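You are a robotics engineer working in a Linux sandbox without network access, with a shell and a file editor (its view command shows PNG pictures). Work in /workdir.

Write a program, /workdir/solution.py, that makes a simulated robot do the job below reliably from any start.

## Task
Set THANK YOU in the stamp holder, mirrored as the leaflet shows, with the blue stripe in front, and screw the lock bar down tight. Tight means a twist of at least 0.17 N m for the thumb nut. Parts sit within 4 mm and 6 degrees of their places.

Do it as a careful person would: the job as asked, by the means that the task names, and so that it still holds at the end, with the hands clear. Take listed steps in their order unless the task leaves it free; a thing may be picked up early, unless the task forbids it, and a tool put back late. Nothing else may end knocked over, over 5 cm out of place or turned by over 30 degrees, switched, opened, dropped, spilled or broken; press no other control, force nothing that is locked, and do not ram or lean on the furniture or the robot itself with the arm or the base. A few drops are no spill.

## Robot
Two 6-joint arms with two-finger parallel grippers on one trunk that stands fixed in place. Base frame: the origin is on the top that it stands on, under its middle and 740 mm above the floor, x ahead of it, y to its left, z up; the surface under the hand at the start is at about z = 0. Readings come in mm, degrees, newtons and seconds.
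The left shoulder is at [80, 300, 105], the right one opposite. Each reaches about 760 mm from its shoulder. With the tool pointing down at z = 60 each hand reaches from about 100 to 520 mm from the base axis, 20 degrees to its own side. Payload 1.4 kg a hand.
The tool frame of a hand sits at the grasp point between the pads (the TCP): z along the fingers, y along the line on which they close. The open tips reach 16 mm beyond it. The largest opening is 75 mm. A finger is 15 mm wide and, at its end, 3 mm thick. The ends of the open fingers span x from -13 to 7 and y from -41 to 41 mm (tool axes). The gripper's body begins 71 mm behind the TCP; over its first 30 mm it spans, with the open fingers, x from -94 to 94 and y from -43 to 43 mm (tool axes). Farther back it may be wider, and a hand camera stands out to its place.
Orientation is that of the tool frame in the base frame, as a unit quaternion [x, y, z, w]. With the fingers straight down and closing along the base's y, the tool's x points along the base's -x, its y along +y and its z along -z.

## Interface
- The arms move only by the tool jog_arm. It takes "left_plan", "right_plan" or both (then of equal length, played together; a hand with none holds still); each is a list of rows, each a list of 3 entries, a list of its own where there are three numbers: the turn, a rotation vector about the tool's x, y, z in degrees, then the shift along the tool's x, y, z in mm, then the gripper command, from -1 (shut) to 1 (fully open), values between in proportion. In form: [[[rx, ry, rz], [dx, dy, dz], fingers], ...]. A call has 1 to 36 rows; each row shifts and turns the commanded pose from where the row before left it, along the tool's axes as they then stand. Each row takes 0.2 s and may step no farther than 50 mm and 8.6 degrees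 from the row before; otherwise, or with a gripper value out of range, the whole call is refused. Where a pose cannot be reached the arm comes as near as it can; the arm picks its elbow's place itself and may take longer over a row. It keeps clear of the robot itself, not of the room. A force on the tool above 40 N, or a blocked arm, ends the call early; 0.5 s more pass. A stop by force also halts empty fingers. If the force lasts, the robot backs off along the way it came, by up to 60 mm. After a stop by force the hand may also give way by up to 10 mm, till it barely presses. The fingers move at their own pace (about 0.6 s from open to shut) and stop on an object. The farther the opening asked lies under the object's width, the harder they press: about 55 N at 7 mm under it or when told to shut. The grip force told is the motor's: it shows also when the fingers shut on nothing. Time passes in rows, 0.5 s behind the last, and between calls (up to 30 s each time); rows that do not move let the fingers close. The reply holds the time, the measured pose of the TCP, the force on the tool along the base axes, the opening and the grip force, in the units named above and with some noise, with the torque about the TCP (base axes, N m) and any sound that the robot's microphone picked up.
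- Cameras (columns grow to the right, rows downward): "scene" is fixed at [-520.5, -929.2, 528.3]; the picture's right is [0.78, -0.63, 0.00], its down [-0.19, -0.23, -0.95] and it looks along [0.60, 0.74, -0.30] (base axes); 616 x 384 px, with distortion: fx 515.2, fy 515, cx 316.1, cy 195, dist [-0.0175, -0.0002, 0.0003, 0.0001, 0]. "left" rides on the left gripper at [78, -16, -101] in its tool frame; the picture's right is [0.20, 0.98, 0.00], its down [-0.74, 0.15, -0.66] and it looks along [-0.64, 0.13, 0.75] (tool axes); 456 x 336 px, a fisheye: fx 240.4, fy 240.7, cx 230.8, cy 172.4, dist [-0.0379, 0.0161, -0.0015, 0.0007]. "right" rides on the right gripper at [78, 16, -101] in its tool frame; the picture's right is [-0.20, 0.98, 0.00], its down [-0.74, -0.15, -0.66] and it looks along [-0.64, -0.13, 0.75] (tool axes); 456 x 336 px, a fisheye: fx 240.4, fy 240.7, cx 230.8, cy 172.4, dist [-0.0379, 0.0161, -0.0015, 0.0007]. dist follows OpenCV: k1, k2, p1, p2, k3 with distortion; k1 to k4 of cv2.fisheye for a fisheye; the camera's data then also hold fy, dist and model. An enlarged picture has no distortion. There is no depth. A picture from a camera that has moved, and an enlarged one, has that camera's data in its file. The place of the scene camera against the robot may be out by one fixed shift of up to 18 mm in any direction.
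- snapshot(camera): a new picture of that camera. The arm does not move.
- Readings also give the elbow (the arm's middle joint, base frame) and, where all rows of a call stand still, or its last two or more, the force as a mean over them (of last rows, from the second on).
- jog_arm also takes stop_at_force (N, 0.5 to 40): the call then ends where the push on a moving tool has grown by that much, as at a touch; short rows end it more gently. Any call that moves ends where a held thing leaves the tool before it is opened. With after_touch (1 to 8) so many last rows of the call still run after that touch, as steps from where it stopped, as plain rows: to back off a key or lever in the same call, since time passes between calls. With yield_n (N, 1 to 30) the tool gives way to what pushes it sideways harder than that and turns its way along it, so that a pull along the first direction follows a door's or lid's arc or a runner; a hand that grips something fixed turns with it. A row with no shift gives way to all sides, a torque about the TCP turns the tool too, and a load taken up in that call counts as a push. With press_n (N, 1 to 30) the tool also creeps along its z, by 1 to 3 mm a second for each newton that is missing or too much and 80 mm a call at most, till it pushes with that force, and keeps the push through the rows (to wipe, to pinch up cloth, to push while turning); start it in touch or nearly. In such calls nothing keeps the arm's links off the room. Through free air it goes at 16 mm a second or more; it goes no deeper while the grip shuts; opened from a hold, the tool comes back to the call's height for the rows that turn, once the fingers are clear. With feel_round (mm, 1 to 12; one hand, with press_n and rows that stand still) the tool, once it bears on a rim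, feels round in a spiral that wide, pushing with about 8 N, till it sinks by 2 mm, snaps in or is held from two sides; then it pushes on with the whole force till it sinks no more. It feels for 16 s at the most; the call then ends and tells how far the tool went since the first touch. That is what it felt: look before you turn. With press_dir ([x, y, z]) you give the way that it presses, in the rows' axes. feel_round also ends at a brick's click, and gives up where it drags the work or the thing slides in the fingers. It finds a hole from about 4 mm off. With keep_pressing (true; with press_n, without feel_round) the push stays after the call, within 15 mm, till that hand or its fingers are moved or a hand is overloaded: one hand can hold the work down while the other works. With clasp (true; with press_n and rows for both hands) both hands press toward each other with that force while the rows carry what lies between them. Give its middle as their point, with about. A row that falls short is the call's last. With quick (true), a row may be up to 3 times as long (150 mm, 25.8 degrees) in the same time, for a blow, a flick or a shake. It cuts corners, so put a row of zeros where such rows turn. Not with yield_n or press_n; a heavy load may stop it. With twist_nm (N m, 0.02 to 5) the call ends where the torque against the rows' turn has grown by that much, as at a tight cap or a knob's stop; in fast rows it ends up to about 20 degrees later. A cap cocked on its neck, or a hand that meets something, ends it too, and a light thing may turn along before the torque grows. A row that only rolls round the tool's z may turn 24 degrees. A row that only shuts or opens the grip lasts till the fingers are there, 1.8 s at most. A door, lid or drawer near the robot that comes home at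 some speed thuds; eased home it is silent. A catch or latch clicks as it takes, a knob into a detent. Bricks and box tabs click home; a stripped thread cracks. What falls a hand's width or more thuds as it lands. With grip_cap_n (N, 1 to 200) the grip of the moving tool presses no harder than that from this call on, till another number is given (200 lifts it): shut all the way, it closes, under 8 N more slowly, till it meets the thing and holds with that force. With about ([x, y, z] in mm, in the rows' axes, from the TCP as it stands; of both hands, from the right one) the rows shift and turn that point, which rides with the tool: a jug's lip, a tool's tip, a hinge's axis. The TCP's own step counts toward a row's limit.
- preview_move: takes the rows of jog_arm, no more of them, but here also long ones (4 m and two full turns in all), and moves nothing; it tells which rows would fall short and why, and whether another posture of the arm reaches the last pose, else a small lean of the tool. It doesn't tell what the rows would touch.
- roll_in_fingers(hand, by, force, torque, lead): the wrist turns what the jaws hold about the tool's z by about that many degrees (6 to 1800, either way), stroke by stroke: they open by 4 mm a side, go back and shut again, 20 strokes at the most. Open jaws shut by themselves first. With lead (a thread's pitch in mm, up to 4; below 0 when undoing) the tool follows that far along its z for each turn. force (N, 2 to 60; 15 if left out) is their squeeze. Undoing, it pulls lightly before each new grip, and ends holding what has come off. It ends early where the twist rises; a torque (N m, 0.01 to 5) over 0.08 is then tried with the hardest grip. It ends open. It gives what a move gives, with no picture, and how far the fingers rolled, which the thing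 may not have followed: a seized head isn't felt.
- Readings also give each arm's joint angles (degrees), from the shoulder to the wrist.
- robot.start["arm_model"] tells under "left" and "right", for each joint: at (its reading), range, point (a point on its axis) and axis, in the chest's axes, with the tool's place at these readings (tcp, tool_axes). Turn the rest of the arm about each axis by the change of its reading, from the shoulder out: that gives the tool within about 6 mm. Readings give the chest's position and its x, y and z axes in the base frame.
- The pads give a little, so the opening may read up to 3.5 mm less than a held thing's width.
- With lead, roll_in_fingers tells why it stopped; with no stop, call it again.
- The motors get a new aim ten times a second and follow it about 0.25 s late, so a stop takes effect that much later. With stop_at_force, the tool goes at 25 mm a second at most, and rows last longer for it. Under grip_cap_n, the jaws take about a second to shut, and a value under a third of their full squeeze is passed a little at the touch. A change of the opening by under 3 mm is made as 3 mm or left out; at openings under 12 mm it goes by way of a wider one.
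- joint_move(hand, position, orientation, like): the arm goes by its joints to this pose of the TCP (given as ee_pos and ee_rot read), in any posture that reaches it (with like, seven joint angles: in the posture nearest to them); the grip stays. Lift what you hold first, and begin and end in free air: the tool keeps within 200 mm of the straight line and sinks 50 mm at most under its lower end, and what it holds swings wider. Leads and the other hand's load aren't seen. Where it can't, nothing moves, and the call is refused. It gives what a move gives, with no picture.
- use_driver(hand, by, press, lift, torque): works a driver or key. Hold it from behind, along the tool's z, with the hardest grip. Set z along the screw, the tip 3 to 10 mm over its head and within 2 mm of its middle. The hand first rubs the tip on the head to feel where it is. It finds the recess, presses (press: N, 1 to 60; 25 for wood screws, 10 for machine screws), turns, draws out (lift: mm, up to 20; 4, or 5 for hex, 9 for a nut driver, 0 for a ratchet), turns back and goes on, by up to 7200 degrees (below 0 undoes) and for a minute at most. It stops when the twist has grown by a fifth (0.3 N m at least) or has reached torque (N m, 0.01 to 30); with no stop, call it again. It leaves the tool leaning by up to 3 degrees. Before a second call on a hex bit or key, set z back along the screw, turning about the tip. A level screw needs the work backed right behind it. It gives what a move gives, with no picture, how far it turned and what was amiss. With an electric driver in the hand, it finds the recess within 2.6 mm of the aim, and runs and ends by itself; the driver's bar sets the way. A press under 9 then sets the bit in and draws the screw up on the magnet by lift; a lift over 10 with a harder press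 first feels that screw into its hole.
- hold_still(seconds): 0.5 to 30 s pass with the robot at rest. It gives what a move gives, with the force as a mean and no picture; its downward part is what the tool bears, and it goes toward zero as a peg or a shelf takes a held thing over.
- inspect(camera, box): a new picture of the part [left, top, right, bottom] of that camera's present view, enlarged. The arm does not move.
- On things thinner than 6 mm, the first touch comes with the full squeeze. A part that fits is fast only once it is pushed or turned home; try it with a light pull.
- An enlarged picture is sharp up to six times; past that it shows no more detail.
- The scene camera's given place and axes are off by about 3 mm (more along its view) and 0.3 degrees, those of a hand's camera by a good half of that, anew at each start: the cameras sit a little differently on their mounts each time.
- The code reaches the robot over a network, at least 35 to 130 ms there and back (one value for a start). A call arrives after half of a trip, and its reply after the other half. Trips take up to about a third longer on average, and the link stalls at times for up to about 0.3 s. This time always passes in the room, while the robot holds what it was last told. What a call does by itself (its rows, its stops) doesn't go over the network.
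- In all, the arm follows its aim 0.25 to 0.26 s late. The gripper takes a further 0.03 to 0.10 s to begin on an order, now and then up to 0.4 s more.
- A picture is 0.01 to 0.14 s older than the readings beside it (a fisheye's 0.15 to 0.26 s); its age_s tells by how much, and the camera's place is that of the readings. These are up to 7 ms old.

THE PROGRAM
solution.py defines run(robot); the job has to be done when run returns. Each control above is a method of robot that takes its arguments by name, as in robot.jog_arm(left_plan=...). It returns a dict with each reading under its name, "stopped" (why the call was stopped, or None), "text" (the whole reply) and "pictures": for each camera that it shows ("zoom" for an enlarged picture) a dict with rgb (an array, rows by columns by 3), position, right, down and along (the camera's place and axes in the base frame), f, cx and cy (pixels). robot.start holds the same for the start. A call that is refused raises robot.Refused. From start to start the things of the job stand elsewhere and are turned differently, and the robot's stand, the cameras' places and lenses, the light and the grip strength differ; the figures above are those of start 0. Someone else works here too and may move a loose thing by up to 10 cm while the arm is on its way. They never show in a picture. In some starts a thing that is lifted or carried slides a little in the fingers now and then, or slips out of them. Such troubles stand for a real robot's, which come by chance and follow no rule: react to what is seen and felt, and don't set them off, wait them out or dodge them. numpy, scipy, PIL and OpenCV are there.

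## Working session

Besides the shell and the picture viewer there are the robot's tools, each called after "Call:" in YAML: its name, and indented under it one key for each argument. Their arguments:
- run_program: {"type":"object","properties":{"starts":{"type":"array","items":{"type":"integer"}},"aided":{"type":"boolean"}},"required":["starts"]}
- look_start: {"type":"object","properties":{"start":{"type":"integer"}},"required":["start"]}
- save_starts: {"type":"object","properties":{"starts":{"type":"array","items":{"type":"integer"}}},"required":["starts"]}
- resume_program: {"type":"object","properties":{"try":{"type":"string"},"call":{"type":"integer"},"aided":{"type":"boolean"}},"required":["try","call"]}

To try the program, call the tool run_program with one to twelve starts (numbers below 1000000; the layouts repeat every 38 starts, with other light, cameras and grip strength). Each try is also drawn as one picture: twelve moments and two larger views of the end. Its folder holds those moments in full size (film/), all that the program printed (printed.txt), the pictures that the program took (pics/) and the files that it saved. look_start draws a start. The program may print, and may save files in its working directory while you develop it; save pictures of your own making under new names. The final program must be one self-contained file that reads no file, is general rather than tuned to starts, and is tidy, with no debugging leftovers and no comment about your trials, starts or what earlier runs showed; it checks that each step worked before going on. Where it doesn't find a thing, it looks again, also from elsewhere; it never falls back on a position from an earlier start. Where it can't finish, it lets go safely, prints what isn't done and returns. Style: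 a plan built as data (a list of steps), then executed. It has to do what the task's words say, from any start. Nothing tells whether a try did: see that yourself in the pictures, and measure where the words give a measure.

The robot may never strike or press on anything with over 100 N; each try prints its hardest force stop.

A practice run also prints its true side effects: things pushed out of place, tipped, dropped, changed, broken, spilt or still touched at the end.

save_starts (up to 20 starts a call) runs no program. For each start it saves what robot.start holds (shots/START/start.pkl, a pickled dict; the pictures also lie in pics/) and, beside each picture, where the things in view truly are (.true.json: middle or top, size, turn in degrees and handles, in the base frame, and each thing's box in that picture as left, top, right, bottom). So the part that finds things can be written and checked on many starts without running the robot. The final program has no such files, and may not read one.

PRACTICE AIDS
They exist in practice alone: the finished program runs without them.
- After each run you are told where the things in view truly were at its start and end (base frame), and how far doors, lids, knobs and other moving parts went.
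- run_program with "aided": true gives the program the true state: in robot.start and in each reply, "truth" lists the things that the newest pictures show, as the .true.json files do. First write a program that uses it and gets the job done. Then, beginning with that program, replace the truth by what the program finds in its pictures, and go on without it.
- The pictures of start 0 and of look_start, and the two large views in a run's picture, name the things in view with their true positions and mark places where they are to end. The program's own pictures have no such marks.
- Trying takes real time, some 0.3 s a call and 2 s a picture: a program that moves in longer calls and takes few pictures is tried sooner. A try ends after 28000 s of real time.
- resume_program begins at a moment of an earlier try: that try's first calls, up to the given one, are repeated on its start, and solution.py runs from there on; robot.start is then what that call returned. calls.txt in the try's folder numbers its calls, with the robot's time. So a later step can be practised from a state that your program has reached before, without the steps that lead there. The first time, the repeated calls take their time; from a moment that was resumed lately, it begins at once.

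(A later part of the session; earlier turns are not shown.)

```bash
cd /workdir/dev/parts && cat 30_shapes.py 40_find.py 50_calibration.py
```

```text
# ------------------------------------------------------- the things' shapes

# The holder's origin is on the table under the middle of its rib; x runs along the rib, and the
# blue stripe lies toward -y.
FLOOR, RIB_TOP, WALL_TOP = 12.0, 17.85, 22.65
POCKET_END, POCKET_INNER, POCKET_MIDDLE, POCKET_OUTER = 51.1, 9.0, 21.53, 34.07
LAST_LANE = 38.7     # a block passes the end wall safely with its middle no farther out
STUD_X, STUD_TOP = 70.0, 42.0
SWEPT_RADIUS = 113.0  # the holder needs this much room to turn
FRONT_YAW = -90.0     # the turn at which its stripe is toward the robot
THREAD_TOP, PITCH = 36.0, 1.0   # a nut drops onto its stud till its foot is this high
NUT_SEAT = 29.85      # and is screwed down to this height


def box(low, high, place=np.eye(4), inset=0.0):
    return place, np.minimum(low, high) + inset, np.maximum(low, high) - inset


class Holder:
    rough, depth_error, turn_error = .2, .001, (.1, .1, .1)
    low, high = (-90, -51.8, 2), (90, 44.85, FLOOR)
    stripe_middle = -46.5
    parts = ([box(low, high, inset=.25), box((-82.7, -POCKET_INNER, 0), (82.7, POCKET_INNER, RIB_TOP), inset=.25)]
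             + [box((-57, s * POCKET_OUTER, 0), (57, s * 39.8, WALL_TOP), inset=.25) for s in (-1, 1)]
             + [box((t * POCKET_END, s * POCKET_INNER, 0), (t * 57, s * 39.8, WALL_TOP), inset=.25)
                for s in (-1, 1) for t in (-1, 1)]
             + [box((s * STUD_X - 5, -5, 0), (s * STUD_X + 5, 5, STUD_TOP)) for s in (-1, 1)])

    def __init__(self):
        step, (x, front, back, z) = 4, (40.05, -50.45, -42.6, 12.7)
        end, inner, outer, top = POCKET_END, POCKET_INNER, POCKET_OUTER, WALL_TOP
        lines = [((-x, front, z), (x, front, z), (0, -1, 0), BLUE), ((-x, back, z), (x, back, z), (0, 1, 0), BLUE)]
        for s in (-1, 1):
            lines += [((s * x, front, z), (s * x, back, z), (s, 0, 0), BLUE),
                      ((-end, s * outer, top), (end, s * outer, top), (0, s, 0), RIM),
                      ((-57, s * 39.8, top), (57, s * 39.8, top), (0, -s, 0), FOLD),
                      ((-82.7, s * inner, RIB_TOP), (82.7, s * inner, RIB_TOP), (0, -s, 0), RIM),
                      ((s * 82.7, -inner, RIB_TOP), (s * 82.7, inner, RIB_TOP), (-s, 0, 0), FOLD)]
            for t in (-1, 1):
                lines += [((t * end, s * inner, top), (t * end, s * outer, top), (t, 0, 0), RIM),
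                          ((t * 57, s * inner, top), (t * 57, s * 39.8, top), (-t, 0, 0), FOLD)]
        self.lines = np.vstack([straight_edge(*line, step) for line in lines])

    def edges(self, eye):
        edges = np.vstack(box_edges(self.low, self.high, eye, PLATE, FOLD, (4, 4, 4)) + [self.lines])
        return edges[~hidden(edges[:, :3], eye, self.parts)]


class Stud:
    """The part of a stud that stands out of the lock bar; its origin is the middle of its tip."""
    rough, depth_error, turn_error = .15, .05, (100, 100, 100)
    low, high = (-3, -3, -11), (3, 3, 0)
    radius, tip_radius, chamfer = 2.95, 2.05, 1.2

    def edges(self, eye):
        toward = eye * (1, 1, 0) / norm(eye[:2])
        shoulder = round_edge((0, 0, -self.chamfer), self.radius, 1, FOLD, 36)
        flanks = [straight_edge(self.radius * side + (0, 0, self.low[2]), self.radius * side, side, FOLD, .5)
                  for side in np.outer((-1, 1), np.cross((0, 0, 1), toward))]
        return np.vstack(flanks + [shoulder[abs(shoulder[:, 6:9] @ toward + .3) < .35],
                                   round_edge((0, 0, 0), self.tip_radius, 1, FOLD, 24)])


HOLDER, STUD = Holder(), Stud()

# The middle lines of each letter's strokes, as seen on its block from above.
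RING = [(5.6 * np.cos(t), 7.1 * np.sin(t)) for t in np.linspace(0, 2 * np.pi, 25)]
BOWL = [(5.5 * np.cos(t), -1.8 - 5.4 * np.sin(t)) for t in np.linspace(0, np.pi, 13)]
STROKES = {
    "T": [[(-7, 7), (7, 7)], [(0, 7), (0, -8.5)]],
    "H": [[(-5.5, -8.5), (-5.5, 8.5)], [(5.5, -8.5), (5.5, 8.5)], [(-5.5, 0), (5.5, 0)]],
    "A": [[(-6.1, -8.1), (0, 8.1), (6.1, -8.1)], [(-4, -3.2), (4, -3.2)]],
    "N": [[(-5.7, -8.5), (-5.7, 8.5)], [(5.7, -8.5), (5.7, 8.5)], [(-5.3, -7.7), (5.3, 7.7)]],
    "K": [[(5.7, -8.5), (5.7, 8.5)], [(-6.1, 7.7), (4.8, -1.9)], [(-6.1, -7.7), (1.2, 1.2)]],
    "Y": [[(0, -8.5), (0, -.7)], [(-6.2, 7.6), (0, -.7), (6.2, 7.6)]],
    "O": [RING + RING[1:2]],
    "U": [[(5.5, 8.5)] + BOWL + [(-5.5, 8.5)]],
    "V": [[(-6.1, 8.1), (0, -8.1), (6.1, 8.1)]],
    "E": [[(5.7, -8.5), (5.7, 8.5)], [(-7, 7), (5.7, 7)], [(-4.5, 0), (5.7, 0)], [(-7, -7), (5.7, -7)]],
    "L": [[(5.7, -8.5), (5.7, 8.5)], [(-7, -7), (5.7, -7)]],
}
STROKE_WIDTH = 3.0
SPARE_LETTERS = ("V", "E", "L")


def glyph_outlines(name):
    """Polygons that together cover a glyph."""
    if name == "heart":
        t = np.linspace(0, 2 * np.pi, 60)
        y = 13 * np.cos(t) - 5 * np.cos(2 * t) - 2 * np.cos(3 * t) - np.cos(4 * t)
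        return [np.c_[7.8 * np.sin(t) ** 3, .495 * y + 1.2]]
    outlines = []
    for line in map(np.array, STROKES[name]):
        across = np.diff(line, axis=0)[:, ::-1] * (1.0, -1.0)
        across *= STROKE_WIDTH / 2 / norm(across, 1)[:, None]
        outlines += [np.array([a + n, b + n, b - n, a - n]) for a, b, n in zip(line, line[1:], across)]
        outlines += [np.array([p + m, p + n, p - m, p - n]) for p, m, n in zip(line[1:], across, across[1:])]
    return outlines


class Block:
    """A wooden block with a raised glyph, upright toward +y; its origin is the middle of its foot."""
    rough, depth_error, turn_error = .2, .005, (.5, .5, .5)
    low, high = (-10, -12, 0), (10, 12, 30)
    relief = 33.0
    grips, grip_height, lean = (0, 90, 180, 270), 23, 10
    raster, half = 10, 16

    def __init__(self, name):
        self.name = name
        self.turns = 2 if name in ("H", "N", "O") else 1
        self.mask = np.zeros((2 * self.half * self.raster + 1,) * 2, np.uint8)
        for outline in glyph_outlines(name):
            cv2.fillPoly(self.mask, [((outline + self.half) * self.raster).round().astype(np.int32)], 1)
        rim = np.vstack([c[::10, 0] for c in cv2.findContours(self.mask, cv2.RETR_LIST, cv2.CHAIN_APPROX_NONE)[0]])
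        slope = np.dstack(np.gradient(cv2.GaussianBlur(self.mask.astype(np.float32), (0, 0), 5))[::-1])[rim[:, 1], rim[:, 0]]
        straight = norm(slope, 1) > .92 * np.median(norm(slope, 1))
        self.rim = rim[straight] / self.raster - self.half
        self.outward = -slope[straight] / norm(slope[straight], 1)[:, None]

    def inked(self, points):
        index = np.clip(((points + self.half) * self.raster).round().astype(int), 0, len(self.mask) - 1)
        return self.mask[index[..., 1], index[..., 0]] > 0

    def edges(self, eye):
        edges = box_edges(self.low, self.high, eye, WOOD, FOLD, (1.2, 1.2, 1.2), .5)
        if eye[2] > self.relief + 5:
            facing = ((eye[:2] - self.rim) * self.outward).sum(1) > 0
            z = np.where(facing, self.high[2], self.relief)
            run = (eye[:2] - self.rim) / (eye[2] - z)[:, None]
            heights = np.linspace(self.high[2], self.relief, 6)[:, None] - z
            clear = ~self.inked(self.rim + .5 * self.outward + heights[..., None] * run).any(0)
            outward = np.c_[self.outward, np.zeros(len(z))]
            edges.append(edge_points(np.c_[self.rim, z], np.cross((0, 0, 1), outward), outward, INK)[clear])
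        return np.vstack(edges)


class Fallen:
    """A block that is not on its foot, whatever its glyph; if it lies on a side, the glyph is at its +x end."""
    name, lean = "fallen block", 0
    rough, depth_error, turn_error = .25, .005, (1, 1, 1)

    def __init__(self, length, width, top, on_glyph=False):
        self.low, self.high = (-length / 2, -width / 2, 3 * on_glyph), (length / 2, width / 2, top)
        self.turns, self.grips = (2, Block.grips) if on_glyph else (1, (0, 180))
        self.grip_height = top - 8

    def edges(self, eye):
        return np.vstack(box_edges(self.low, self.high, eye, WOOD, FOLD, (1.2, 1.2, 1.2), .5))


class Bar:
    """The lock bar, with its length along x."""
    name, turns = "bar", 2
    rough, depth_error, turn_error = .2, .012, (2.5, 1, .2)
    low, high = (-82.2, -8.75, 0), (82.2, 8.75, 12)
    hole = 3.75
    grips, grip_height, lean = (0,), 12.5, 5

    def edges(self, eye):
        return np.vstack(box_edges(self.low, self.high, eye, INK, None, (5, .8, 1.5), .7)
                         + [round_edge((s * STUD_X, 0, self.high[2]), self.hole, 1, INK, 32) for s in (-1, 1)])


class Nut:
    """A knurled thumb nut."""
    name, turns = "nut", 12
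    rough, depth_error, turn_error = .4, .01, (2, 2, 1000)
    low, high = (-12.5, -12.5, 0), (12.5, 12.5, 13)
    radius, hole, boss = 12.2, 3.2, 3.6
    grips, grip_height, lean = (0,), 11.5, 0

    def edges(self, eye):
        top = round_edge((0, 0, self.high[2]), self.radius, 1, BRASS, 48)
        foot = round_edge((0, 0, self.boss), self.radius, 1, BRASS, 48)
        facing = ((eye - top[:, :3]) * top[:, 6:9]).sum(1) > 0
        top[facing, 9:] = FOLD
        return np.vstack([top, foot[facing], round_edge((0, 0, self.high[2]), self.hole, 1, FOLD, 20)])


BLOCKS = {name: Block(name) for name in list(STROKES) + ["heart"]}
FALLEN = [Fallen(30, 24, 20), Fallen(30, 20, 24), Fallen(20, 24, 33, on_glyph=True)]
BAR, NUT = Bar(), Nut()
# ---------------------------------------------------------- finding things

GLYPH_TURNS = np.arange(0, 360, 10)


def peaks_of(plan, image, least, spacing):
    """Rows and columns of an image's peaks, the highest first."""
    found = np.argwhere((image > least) & (image == cv2.dilate(image, plan.disc(spacing))) & plan.seen)
    return sorted(map(tuple, found), key=lambda index: -image[index])


def holder_guesses(view, centre, half):
    """Where the holder would stand, for each blue stripe in view."""
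    plan = Plan(view, centre, half, FLOOR, 1.0)
    bluer, cooler = plan.blue - plan.green, -plan.warmth
    mask = (bluer > plan.level(bluer) + .22) & (cooler > plan.level(cooler) + .5)
    guesses = []
    for points in plan.blobs(mask, 200, 1300):
        place, length, width = strip_of(points)
        if 55 < length < 105 and width < 16:
            guesses += [place @ flat(0, 0, turn) @ shift(y=-HOLDER.stripe_middle) for turn in (0, 180)]
    return guesses


def bar_guesses(view, centre, half):
    """Where dark strips of the bar's size lie."""
    plan = Plan(view, centre, half, BAR.high[2] / 2, 1.5)
    dark = cv2.morphologyEx(plan.red, cv2.MORPH_BLACKHAT, np.ones((25, 25), np.uint8))
    guesses = []
    for least in (.5, .8):
        mask = cv2.morphologyEx((dark > least).astype(np.uint8), cv2.MORPH_OPEN, plan.disc(5)) > 0
        for place, length, width in map(strip_of, plan.blobs(mask, 1800, 6500)):
            if 148 < length < 190 and width < 38 and all(apart(place, other) > 15 for other in guesses):
                guesses.append(place)
    return guesses


def nut_guesses(view, centre, half):
    """Where plain brass discs with a dark hole lie."""
    plan = Plan(view, centre, half, NUT.high[2], 1.0)
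    yellow = plan.green - plan.blue
    brass = cv2.morphologyEx(yellow - plan.level(yellow), cv2.MORPH_CLOSE, plan.disc(5))
    dark = cv2.morphologyEx(plan.red, cv2.MORPH_BLACKHAT, plan.disc(5))
    hole = cv2.GaussianBlur(dark, (0, 0), 1.5)
    rim = plan.disc(10) - np.pad(plan.disc(5), 5)
    hole -= 4 * cv2.filter2D(dark, -1, rim / rim.sum())
    hole *= cv2.erode(brass, plan.disc(8)) > .2
    return [flat(*plan.points[index][:2], 0) for index in peaks_of(plan, hole, .12, 10)[:6]]


@functools.lru_cache(12)
def glyph_patterns(smear):
    """The top of every block at every turn, a millimetre to the pixel; smear is the relief's shift in the view."""
    grid = np.dstack(np.meshgrid(*[np.arange(-15.25, 15.5, .5)] * 2))
    rotations = np.array([rot_z(turn)[:2, :2] for turn in GLYPH_TURNS])[:, None]

    def coarse(mask):
        return mask.reshape(-1, 31, 2, 31, 2).mean((2, 4), dtype=np.float32).reshape(-1, 31 * 31)

    faces = coarse((abs(grid @ rotations) < (9.5, 11.5)).all(-1))
    layers = [(grid - share * np.array(smear)) @ rotations for share in (0, .5, 1)]
    patterns = np.array([coarse(~np.any([block.inked(layer) for layer in layers], 0)) for block in BLOCKS.values()])
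    patterns -= (patterns * faces).sum(-1, keepdims=True) / faces.sum(-1, keepdims=True)
    return faces, patterns * faces / np.sqrt((patterns ** 2 * faces).sum(-1, keepdims=True))


def guess_block(view, point):
    """The standing block whose top fits best near a point: its shape, its place and how well it fits."""
    plan = Plan(view, point, 20.5, Block.high[2], .5)
    eye = view.camera()[:3, 3]
    faces, patterns = glyph_patterns(tuple(np.round((point - eye[:2]) * 3 / (eye[2] - plan.z))))
    patch = cv2.resize(plan.green - plan.green.mean(), (41, 41), interpolation=cv2.INTER_AREA)
    windows = np.lib.stride_tricks.sliding_window_view(patch, (31, 31)).reshape(121, -1).T
    contrast = np.sqrt(np.maximum(faces @ windows ** 2 - (faces @ windows) ** 2 / faces.sum(1, keepdims=True), 1))
    match = patterns @ windows / contrast
    kind, turn, offset = np.unravel_index(match.argmax(), match.shape)
    place = flat(*(point + np.array(divmod(offset, 11))[::-1] - 5.25), GLYPH_TURNS[turn])
    return list(BLOCKS.values())[kind], place, match.max()


def block_guesses(view, centre, half):
    """Shape and place for each glyph on wood."""
    plan = Plan(view, centre, half, Block.high[2] + 1.5, 1.0)
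    ink = cv2.morphologyEx(plan.green, cv2.MORPH_BLACKHAT, np.ones((19, 19), np.uint8))
    wood = cv2.blur((plan.warmth > plan.level(plan.warmth) + .2).astype(np.float32), (27, 27))
    ink = cv2.GaussianBlur(np.minimum(ink, .8) * plan.seen, (0, 0), 5) * (wood > .2)
    guesses = [guess_block(view, plan.points[index][:2]) for index in peaks_of(plan, ink, .14, 9)[:25]]
    return [(shape, place) for shape, place, match in guesses if match > .7]


def read_glyph(view, place):
    """Which block has this pose in the camera's axes: how alike it looks, its shape and its turn against the pose."""
    grid = np.dstack(np.meshgrid(np.arange(-9, 9.1, .5), np.arange(-11, 11.1, .5), Block.high[2]))
    pixels, eye = view.pixels(apply(place, grid)), inv(place)[:3, 3]
    free = view.shows(pixels)
    if free.mean() < .8:
        return 0.0, None, 0
    red, green, blue = np.moveaxis(sample(view.rgb, pixels), -1, 0)
    woody = np.log(green / blue) + .25 * np.log(green)
    run = (eye[:2] - grid[..., :2]) / (eye[2] - Block.high[2])
    readings = []
    for block, turn in itertools.product(BLOCKS.values(), (0, 180)):
        ink = np.any([block.inked((grid[..., :2] + h * run) @ rot_z(turn)[:2, :2]) for h in range(4)], 0)
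        pattern = cv2.GaussianBlur((~ink).astype(np.float32), (0, 0), 1.6)
        is_red = np.median((red / green)[ink]) > 1.5 * np.median((red / green)[~ink])
        if is_red == (block.name == "heart"):
            readings.append((np.corrcoef(pattern[free], woody[free])[0, 1], block, turn))
    return max(readings, key=lambda reading: reading[0], default=(0.0, None, 0))


def small_things_in(view, centre, half):
    """Shape and sight of each block and nut that stands in this square of the table."""
    to_camera, found = inv(view.camera()), []
    for shape, place in block_guesses(view, centre, half):
        sight = fit_shape(view, shape, to_camera @ place, 4, (2, 2, 5, 3, 3, 3))
        likeness, read, turn = read_glyph(view, sight.pose)
        if likeness > .7 and (read is not shape or turn):
            shape, sight = read, fit_shape(view, read, sight.pose @ flat(0, 0, turn), 2, (2, 2, 3, 2, 2, 2))
        if likeness > .7 and sight.score > .4:
            found.append((shape, sight))
    sights = [fit_shape(view, NUT, to_camera @ place, 4, (2, 2, 5, 3, 3, 3)) for place in nut_guesses(view, centre, half)]
    return found + [(NUT, sight) for sight in sights if sight.score > .45 and sight.shown > .6]


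def ink_on(view, shape, place, low, high):
    """Of a box in a fallen block's axes: the share that is in view, and the share of that which is dark."""
    points = np.stack(np.meshgrid(*map(np.linspace, low, high, (8, 8, 8))), -1).reshape(-1, 3)
    top = corners((-5, -5, shape.high[2]), (5, 5, shape.high[2]))
    pixels = view.pixels(apply(place, np.vstack([points, top])))
    green, wood = np.split(sample(view.rgb, pixels)[:, 1], [len(points)])
    seen = view.shows(pixels[:len(points)]) & ~hidden(points, inv(place)[:3, 3], [box(shape.low, shape.high, inset=.1)])
    return seen.mean(), (seen & (green < .4 * wood.max())).sum() / max(seen.sum(), 1)


def fallen_blocks_in(view, centre, half, known):
    """Shape and sight of each plain wooden box of a block's size, but for those in the known shapes and poses."""
    plan, to_camera, taken = Plan(view, centre, half, 14, 1.0), inv(view.camera()), view.blank()
    for shape, place in known:
        view.fill(taken, apply(place, corners(np.array(shape.low) - 2, np.array(shape.high) + (2, 2, 4))))
    wood = (plan.warmth > plan.level(plan.warmth) + .2) & (sample(taken, view.pixels(apply(to_camera, plan.points))) == 0)
    found = []
    for points in plan.blobs(cv2.morphologyEx(wood.astype(np.uint8), cv2.MORPH_OPEN, plan.disc(4)) > 0, 400, 2200)[:4]:
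        fits = [(shape, fit_shape(view, shape, to_camera @ flat(*points.mean(0), yaw), 7, (1, 1, 15, 5, 5, 2)))
                for shape in FALLEN for yaw in range(0, 180, 30)]
        shape = max(fits, key=lambda fit: fit[1].score * fit[1].shown)[0]
        sight = max((sight for other, sight in fits if other is shape), key=lambda sight: sight.score * sight.shown)
        (x, y, z), ends = shape.high, [sight.pose, sight.pose @ flat(0, 0, 180)]
        if sight.score > .45 and sight.shown > .7 and ink_on(view, shape, sight.pose, (3 - x, 3 - y, z), (x - 3, y - 3, z))[1] < .1:
            inks = [ink_on(view, shape, end, (x + .3, 3 - y, 3), (x + 2.7, y - 3, z - 3)) for end in ends]
            end = ends[np.argmax([seen * (dark - .15) for seen, dark in inks])]
            found.append((shape, fit_shape(view, shape, end, 2, (2, 2, 3, 2, 2, 2))))
    return found


def bare_table(view):
    """The pixels that show nothing but the table."""
    log = np.log(view.rgb)
    light = cv2.GaussianBlur(log.mean(2), (0, 0), .8)
    smooth = (np.hypot(*np.gradient(light)) < .018) & (view.hand == 0) & (light > 3.3)
    tint = cv2.GaussianBlur(log[..., ::2] - log[..., 1:2], (0, 0), 1.5)
    usual = smooth & (light > np.percentile(light[smooth], 35))
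    tint -= np.median(tint[usual], 0)
    plain = smooth & (abs(tint.sum(2)) < .1) & (abs(np.diff(tint)[..., 0]) < .25) & (light > np.median(light[usual]) - .75)
    plain = cv2.morphologyEx(plain.astype(np.uint8), cv2.MORPH_OPEN, np.ones((5, 5), np.uint8))
    _, labels, stats, _ = cv2.connectedComponentsWithStats(plain, connectivity=4)
    return (plain > 0) & (stats[labels, cv2.CC_STAT_AREA] > 2000)


def spots_in(view, reach):
    """Middles of the small patches of wood or brass colour, the nearest to the camera first."""
    below = view.camera()[:2, 3]
    plan = Plan(view, below, reach, 15, 2.0)
    warm = cv2.morphologyEx(cv2.blur(plan.warmth, (3, 3)), cv2.MORPH_TOPHAT, np.ones((25, 25), np.uint8)) > .2
    spots = [points.mean(0) for points in plan.blobs(warm, 200, 5000)]
    return sorted((spot for spot in spots if norm(spot - below) < reach), key=lambda spot: norm(spot - below))


def standing(camera, shape, sight, z=0.0):
    """Where a sighted shape stands if its foot is level and at this height."""
    eye, top = camera[:3, 3], apply(camera @ sight.pose, (0, 0, shape.high[2]))
    x, y, _ = eye + (top - eye) * (z + shape.high[2] - eye[2]) / (top[2] - eye[2])
    return flat(x, y, yaw_of(camera @ sight.pose), z)
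# ------------------------------------------------------------- calibration

# What sets an arm apart from its readings, with the usual size and spread of each part.
OFFSET, STAND, MOUNT, FLEX, LOCAL = slice(0, 6), slice(6, 12), slice(12, 18), 18, slice(19, 25)
LOCAL_SPREAD = np.array([.12, .08, .08, .12, .12, .12])
ERROR_MEAN = np.r_[0, 1.7, 0, 0, 0, 0, 0, -1.4, 0, 2, 0, -3, np.zeros(6), 1.1, np.zeros(6)]
ERROR_SPREAD = np.r_[1.2, .8, .6, 4, 2, 5, .6, .6, .1, 15, 3, 3, .25, .25, .25, 2, 2, 2, .4, LOCAL_SPREAD]
ERRORS = len(ERROR_MEAN)
ITSELF = np.eye(4)


def stand_of(side, error):
    return shift(*arm_foot(side)) @ from_vector(error[STAND]) @ shift(*-arm_foot(side))


def joint_error(q, error):
    result = error[OFFSET] + error[LOCAL]
    result[3] += error[FLEX] * np.sin(np.radians(q[1:4].sum()))
    return result


def true_tool(side, q, error):
    return stand_of(side, error) @ forward(side, q + joint_error(q, error))


class Calibration:
    """Kalman filter over the errors of both arms and the holder's place on the table."""

    HOLDER = slice(2 * ERRORS, 2 * ERRORS + 3)

    def __init__(self):
        self.mean = np.r_[ERROR_MEAN, ERROR_MEAN, 0, 0, 0]
        self.cov = np.diag(np.r_[ERROR_SPREAD, ERROR_SPREAD, 1, 1, 1] ** 2)

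    @staticmethod
    def part(side):
        return slice(0, ERRORS) if side > 0 else slice(ERRORS, 2 * ERRORS)

    def error(self, side):
        return self.mean[self.part(side)]

    @property
    def holder(self):
        return flat(*self.mean[self.HOLDER])

    def loosen_holder(self, along, about):
        self.cov[self.HOLDER, self.HOLDER] += np.diag(np.array([along, along, about]) ** 2)

    def reset_holder(self, place):
        self.mean[self.HOLDER] = place[0, 3], place[1, 3], yaw_of(place)
        self.loosen_holder(100, 50)

    def moved(self, side, change):
        """What is left of an arm's error changes with its posture."""
        index = np.arange(len(self.mean))[self.part(side)][LOCAL]
        keep = np.exp(-norm(change) / 25 - np.minimum(abs(change), .3))
        self.mean[index] *= keep
        self.cov[index] *= keep[:, None]
        self.cov[:, index] *= keep
        self.cov[index, index] += (1 - keep ** 2) * LOCAL_SPREAD ** 2

    def observe(self, view, sight, gate, part=None):
        """Take in the sight of a thing on the table, or of a part with this pose in the holder.

        Gives the place of the thing or the holder, or None if the sight is too surprising.
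        """
        mean, cov = self.mean, self.cov
        if part is None:
            part, guess = ITSELF, view.camera(mean) @ sight.pose
            mean = np.r_[mean, guess[:2, 3], yaw_of(guess)]
            cov = block_diag(cov, np.eye(3) * 100 ** 2)
        state = mean
        for _ in range(3):
            miss, slope = jacobian(lambda x: to_vector(inv(view.camera(x) @ sight.pose) @ flat(*x[-3:]) @ part), state)
            miss = miss + slope @ (mean - state)
            weight = np.linalg.inv(slope @ cov @ slope.T + sight.cov)
            gain = cov @ slope.T @ weight
            state = mean - gain @ miss
        sight.surprise = np.sqrt(miss @ weight @ miss)
        if sight.surprise > gate:
            return None
        size = len(self.mean)
        cov = (cov - gain @ slope @ cov)[:size, :size]
        self.mean, self.cov = state[:size], (cov + cov.T) / 2
        return flat(*state[-3:])
```

```bash
cd /workdir/dev/parts && cat 60_arm.py 70_table.py
```

```text
# --------------------------------------------------------------------- arm

DRAG = np.array([.65, .9, .85, .85, .65, .9])          # a moving joint trails its aim by this much
BREAKAWAY = np.array([1.1, 1.9, -1.3, 1.2, -1.3, 1.1])  # a short push of this size just frees it
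ALL_JOINTS, WRIST_JOINTS = np.ones(6), np.array([0, 0, 0, 1, 1, 1])
SAG = np.array([0, .2, .2, 0, 0, 0])                   # a joint at rest lies this much past its aim
WIND_UP = np.array([.13, .07, .03, .08, .18, .15])     # the motor's turn against its link, per degree of lead
BACKLASH, TAUT = 0.13, 0.45                            # of the first joint, and the lead that takes it up
ROW_SHIFT, ROW_TURN, CALL_ROWS = 48.0, 8.3, 36
FULL_OPENING = 75.0


class Interrupted(Trouble):
    """The robot ended a move early."""


class Blocked(Trouble):
    """The robot itself is in the way."""


def row_share(a, b):
    """The step between two poses, as a share of the longest row."""
    step = to_vector(inv(a) @ b)
    return max(norm(step[:3]) / ROW_TURN, norm(step[3:]) / ROW_SHIFT)


class Arm:
    """One arm: where it truly is, moves that allow for its friction, and its camera."""

    def __init__(self, robot, name, calibration):
        self.robot, self.name, self.side, self.calibration = robot, name, SIDES[name], calibration
        self.lens = robot.start["pictures"][name]
        self.q = np.delete(robot.start["arm_model"][name]["at"], 2)
        self.mount = inv(forward(self.side, self.q)) @ camera_pose(self.lens)
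        self.aim, self.phase = None, 1
        self.opening = FULL_OPENING
        self.read(robot.start)

    # Where it is

    def read(self, reply):
        q = np.delete(reply[self.name + "_joint angles"], 2)
        position, slope = jacobian(lambda v: forward(self.side, v)[:3, 3], q)
        self.note(q + slope.T @ np.linalg.solve(slope @ slope.T + np.eye(3), reply[self.name + "_ee_pos"] - position))
        self.width = reply[self.name + "_gripper_width"]
        self.reply = reply

    def note(self, motors):
        """The links' angles follow from the motors' and from how hard these push."""
        self.lead = np.zeros(6) if self.aim is None else inverse(self.side, self.aim) + SAG - motors
        q = motors - WIND_UP * np.clip(self.lead, -4, 4)
        q[0] -= BACKLASH * np.tanh(self.lead[0] / .08)
        self.calibration.moved(self.side, np.where(abs(q - self.q) > .05, q - self.q, 0))
        self.q = q

    def tool_at(self, q):
        return true_tool(self.side, q, self.calibration.error(self.side))

    @property
    def tool(self):
        return self.tool_at(self.q)

    def joints_for(self, tool):
        """The readings at which the tool truly has this pose, or None."""
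        error = self.calibration.error(self.side)
        q = inverse(self.side, inv(stand_of(self.side, error)) @ tool)
        return None if q is None else q - joint_error(q, error)

    def room(self, tool):
        return joint_room(self.joints_for(tool))

    def joints_near(self, tool):
        """Readings for this place of the tool, with the fingers tipped outward as far as the wrist needs."""
        radial = tool[:2, 3] - arm_foot(self.side)[:2]
        swing = rot_z(np.degrees(np.arctan2(radial[1], radial[0])))
        for lean in range(0, 60, 2):
            q = self.joints_for(pose(swing @ rot_y(-lean) @ swing.T @ tool[:3, :3], tool[:3, 3]))
            if q is not None and joint_room(np.r_[q[:5], 0]) > 1.5:
                return np.clip(q, JOINT_LOW + 1, JOINT_HIGH - 1)
        raise Trouble("out of reach")

    def raised(self, tool, height):
        return self.joints_near(shift(z=max(height - tool[2, 3], 0)) @ tool)

    # Commands

    def find_aim(self):
        """Make the commanded pose known by commanding the present one."""
        self.aim = forward(self.side, np.clip(self.q - SAG, JOINT_LOW + .5, JOINT_HIGH - .5))
        self.read(self.robot.joint_move(hand=self.name, position=self.aim[:3, 3].tolist(),
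                                        orientation=Rotation.from_matrix(self.aim[:3, :3]).as_quat().tolist()))

    def plan(self, rows):
        grip = float(np.clip(2 * self.opening / FULL_OPENING - 1, -1, 1))
        return {self.name + "_plan": [[list(map(float, row[:3])), list(map(float, row[3:])), grip] for row in rows]}

    def jog(self, rows, **options):
        self.read(self.robot.jog_arm(**self.plan(rows), **options))
        if self.reply["stopped"] or "out of reach" in self.reply["text"]:
            self.aim = None
            raise Interrupted(self.reply["stopped"] or "out of reach")

    def passable(self, path):
        """Ask the robot through how many of these joint angles the arm could go before it meets the rest of it."""
        poses = [forward(self.side, np.clip(q, JOINT_LOW + .2, JOINT_HIGH - .2)) for q in path]
        rows = [to_vector(inv(a) @ b) for a, b in zip([self.aim] + poses, poses)]
        meeting = re.search(r"row (\d+): the arm would meet", self.robot.preview_move(**self.plan(rows))["text"])
        return int(meeting[1]) - 1 if meeting else len(path)

    def send(self, aims, **options):
        """Command these joint angles, one row each."""
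        if self.aim is None:
            self.find_aim()
        rows = []
        for q in aims:
            start, end = self.aim, forward(self.side, np.clip(q, JOINT_LOW + .2, JOINT_HIGH - .2))
            count = int(row_share(start, end)) + 1
            for k in range(count):
                rows.append(np.round(to_vector(inv(self.aim) @ blend(start, end, (k + 1) / count)), 1))
                self.aim = self.aim @ from_vector(rows[-1])
        for k in range(0, len(rows), CALL_ROWS):
            self.jog(rows[k:k + CALL_ROWS], **options)

    def follow(self, path, speed=0.8):
        """Pass through these joint angles, leading each joint by its drag."""
        points = [self.q]
        for q in path:
            start = points[-1]
            length = sum(row_share(forward(self.side, start + (q - start) * k / 4),
                                   forward(self.side, start + (q - start) * (k + 1) / 4)) for k in range(4))
            points += list(np.linspace(start, q, int(length / speed) + 2)[1:])
        aims, way = self.leading(points)
        self.send(aims + [aims[-1]] * 2 + [self.resting(points[-1], way[0])])
        self.tauten()

    def drag(self, path):
        """Pass through these joint angles, one row each, and keep on pulling."""
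        aims, _ = self.leading([self.q] + path)
        self.send(aims + [aims[-1]] * 3)

    @staticmethod
    def leading(points):
        aims, way = [], np.zeros(6)
        for before, q in zip(points, points[1:]):
            way = np.where(abs(q - before) > .03, np.sign(q - before), way)
            aims.append(q - SAG + way * DRAG)
        return aims, way

    def resting(self, q, way=0):
        """The aim that leaves the joints at rest there, with the first one's backlash taken up."""
        return q - SAG + np.eye(6)[0] * np.copysign(TAUT, way or self.lead[0])

    def tauten(self):
        if abs(self.lead[0]) < .12:
            self.send([self.resting(self.q)])

    def line_to(self, start, end):
        """Joint angles along a straight line of the tool, or None where it leaves the arm's reach."""
        count = int(2 * row_share(start, end)) + 1
        path = [self.joints_for(blend(start, end, (k + 1) / count)) for k in range(count)]
        return None if min(map(joint_room, path)) < 0 else path

    def slide(self, *poses, speed=0.8):
        lines = [self.line_to(a, b) for a, b in zip((self.tool,) + poses, poses)]
        if None in lines:
            raise Trouble("out of reach")
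        self.follow(sum(lines, []), speed)

    def jiggle(self, path, joints=ALL_JOINTS, first=1.25, fading=7):
        """Pass through these joint angles with short pushes to and fro, which undo the friction and die away."""
        sizes = [1.05] * (len(path) - 1) + list(np.linspace(first, .7, fading))
        aims = []
        for k, size in enumerate(sizes):
            q = path[min(k, len(path) - 1)] - SAG
            self.phase = -self.phase
            aims += [q + self.phase * size * joints * BREAKAWAY, q]
        self.send(aims + [self.resting(path[-1], 1)])
        self.tauten()

    def ease(self, *poses, step=2.5, **options):
        """Move the tool slowly and exactly along straight lines; it gives way to what it meets."""
        path = []
        for start, end in zip((self.tool,) + poses, poses):
            count = int(norm(end[:3, 3] - start[:3, 3]) / step) + 1
            path += [self.joints_for(blend(start, end, (k + 1) / count)) for k in range(count)]
        if min(map(joint_room, path)) < 0:
            raise Trouble("out of reach")
        self.jiggle(path, **options)

    def miss(self, target, held=np.eye(4), q=None):
        """Turn and shift from a target to what rides on the tool, in the target's axes."""
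        return to_vector(inv(target) @ self.tool_at(self.q if q is None else q) @ held)

    def settle(self, target, held, tolerance, rounds=6):
        """Bring what rides on the tool to a target; by the wrist alone where that will do, as it is finer."""
        for _ in range(rounds):
            miss, slope = jacobian(lambda q: self.miss(target, held, q) / tolerance, self.q)
            if abs(miss).max() < 1:
                return True
            change = -np.linalg.pinv(slope * WRIST_JOINTS) @ miss
            if abs(miss + slope @ change).max() < .8 and joint_room(self.q + change) > 1:
                self.jiggle([self.q + change], WRIST_JOINTS)
            else:
                self.ease(target @ inv(held), step=6)
        return abs(self.miss(target, held) / tolerance).max() < 1

    def grip(self, opening, **options):
        self.opening = opening
        self.jog([np.zeros(6)] * 2, **options)

    # Its camera

    def view_of(self, picture):
        self.note(inverse(self.side, camera_pose(picture) @ inv(self.mount)))
        side, q, mount = self.side, self.q, self.mount

        def camera(state=None):
            error = (self.calibration.mean if state is None else state)[Calibration.part(side)]
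            return true_tool(side, q, error) @ mount @ from_vector(error[MOUNT])

        return View(picture, camera, inv(self.camera_on_tool), self.width)

    @property
    def camera_on_tool(self):
        return self.mount @ from_vector(self.calibration.error(self.side)[MOUNT])

    def snapshot(self):
        return self.view_of(self.robot.snapshot(camera=self.name)["pictures"][self.name])

    def zoom_box(self, points, tool=None):
        """The part of the camera's picture that shows these points, or None."""
        local = apply(inv((self.tool if tool is None else tool) @ self.camera_on_tool), points)
        pixels = project(self.lens, local)
        size = np.array(self.lens["rgb"].shape[1::-1])
        low, high = np.clip(pixels.min(0), 0, size), np.clip(pixels.max(0), 0, size)
        if (high - low).min() < 10 or local[:, 2].max() < 0:
            return None
        return [int(v) for v in np.r_[low, high]]

    def zoom(self, points):
        box = self.zoom_box(points)
        if box is None:
            return None
        return self.view_of(self.robot.inspect(camera=self.name, box=box)["pictures"]["zoom"])
# ------------------------------------------------------ what is on the table

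CLEAR = 62.0    # above all the parts of the stamp


def bounds(shape, place, margin=0.0):
    return apply(place, corners(np.array(shape.low) - margin, np.array(shape.high) + margin))


class Chart:
    """How high things stand, carved out of the space through which bare table was seen."""
    origin, step, levels = np.array([-150, -900]), 10, np.arange(0, 300, 20)

    def __init__(self, views, low_things):
        x, y, z = np.meshgrid(np.arange(-150, 800, self.step), np.arange(-900, 900, self.step), self.levels, indexing="ij")
        points = np.stack([x, y, z], -1).astype(np.float32)
        free = np.zeros(x.shape, bool)
        for view in views:
            to_camera = inv(view.camera())
            bare = bare_table(view).astype(np.uint8)
            low = bare.copy()
            for shape, place in low_things:
                view.fill(low, bounds(shape, to_camera @ place, 12))
            local = apply(to_camera, points)
            pixels = view.pixels(local)
            seen = view.shows(pixels) & (local[..., 2] > 40)
            column, row = pixels[seen].round().astype(int).T
            free[seen] |= (bare[row, column] > 0) | (low[row, column] > 0) & (z[seen] > 50)
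        self.heights = np.cumprod(~free, 2).sum(2) * 20.0
        self.widened = {margin: ndimage.grey_dilation(self.heights, footprint=cv2.getStructuringElement(
            cv2.MORPH_ELLIPSE, (2 * margin // self.step + 1,) * 2)) for margin in (0, 10, 30)}

    def height(self, points, margin):
        index = np.clip(((points[..., :2] - self.origin) / self.step).round().astype(int), 0, np.array(self.heights.shape) - 1)
        return self.widened[margin][index[..., 0], index[..., 1]]

    def crowding(self, points):
        """How much of a body reaches into, or close to, what stands higher than the parts of the stamp."""
        z = np.maximum(points[:, 2], CLEAR)
        return sum(weight * (self.height(points, margin) > z).sum() for margin, weight in ((0, 1), (10, .6), (30, .15)))


@dataclass(eq=False)
class Thing:
    shape: object
    place: np.ndarray       # of a fitted thing: in the holder's axes
    weight: float = 0.0     # how much it has been seen


class Table:
    """What is known of the things: those that lie loose, and those fitted in the holder."""

    def __init__(self, calibration):
        self.calibration, self.loose, self.fitted, self.chart = calibration, [], [], None

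    def note(self, shape, place, weight):
        """Take in that a thing was seen lying there."""
        if self.on_holder(place):
            return None
        same = [thing for thing in self.loose if thing.shape is shape and apart(thing.place, place) < 22]
        self.loose = [thing for thing in self.loose if thing not in same]
        self.loose.append(Thing(shape, place, weight + sum(thing.weight for thing in same)))
        return self.loose[-1]

    def forget(self, place, but=None):
        self.loose = [thing for thing in self.loose if thing is but or apart(thing.place, place) > 14]

    def on_holder(self, place):
        x, y, _ = apply(inv(self.calibration.holder), place[:3, 3])
        return HOLDER.low[0] < x < HOLDER.high[0] and HOLDER.low[1] < y < HOLDER.high[1]

    def candidates(self, shape):
        """The loose things that may be of this shape, the likeliest first."""
        kinds = [shape] + (FALLEN if isinstance(shape, Block) else [])
        return sorted((thing for thing in self.loose if thing.shape in kinds),
                      key=lambda thing: (thing.shape is not shape, -thing.weight))

    def fitted_at(self, shape, x):
        return next((thing for thing in self.fitted if thing.shape is shape and abs(thing.place[0, 3] - x) < 35), None)

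    def fitted_boxes(self, but=None):
        """All but those at and beside this place in the holder."""
        return [box(thing.shape.low, thing.shape.high, self.calibration.holder @ thing.place, .3)
                for thing in self.fitted if but is None or apart(thing.place, but) > 27]

    def holder_boxes(self):
        return [(self.calibration.holder @ place, low, high) for place, low, high in HOLDER.parts]

    def loose_boxes(self, but=None):
        """All but the thing at this place."""
        return [box(thing.shape.low, thing.shape.high, thing.place) for thing in self.loose
                if but is None or apart(thing.place, but) > 14]

    def obstacles(self, but=None):
        """The loose things, the holder with all that goes into it, and the plates that the arms stand on."""
        holder = self.calibration.holder
        stands = [stand_of(side, self.calibration.error(side)) @ shift(*arm_foot(side)) for side in SIDES.values()]
        return (self.loose_boxes(but) + [box((-45, -116, -9), (45, 116, 52), stand) for stand in stands]
                + [box(HOLDER.low, HOLDER.high, holder), box((-57, -40, 0), (57, 40, 45), holder),
                   box((-85, -13, 0), (85, 13, 45), holder)])


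def clearance(points, boxes):
    """Least distance of any point from the boxes and the table; below zero if one is inside."""
    least, middle = 2 * points[:, 2].min() - 2, points.mean(0)
    for place, low, high in boxes:
        if norm(place[:2, 3] - middle[:2]) < 170 + max(high):
            local = apply(inv(place), points)
            beyond = np.maximum(low - local, local - high)
            least = min(least, (norm(np.maximum(beyond, 0), 1) + np.minimum(beyond.max(1), 0)).min())
    return least
```

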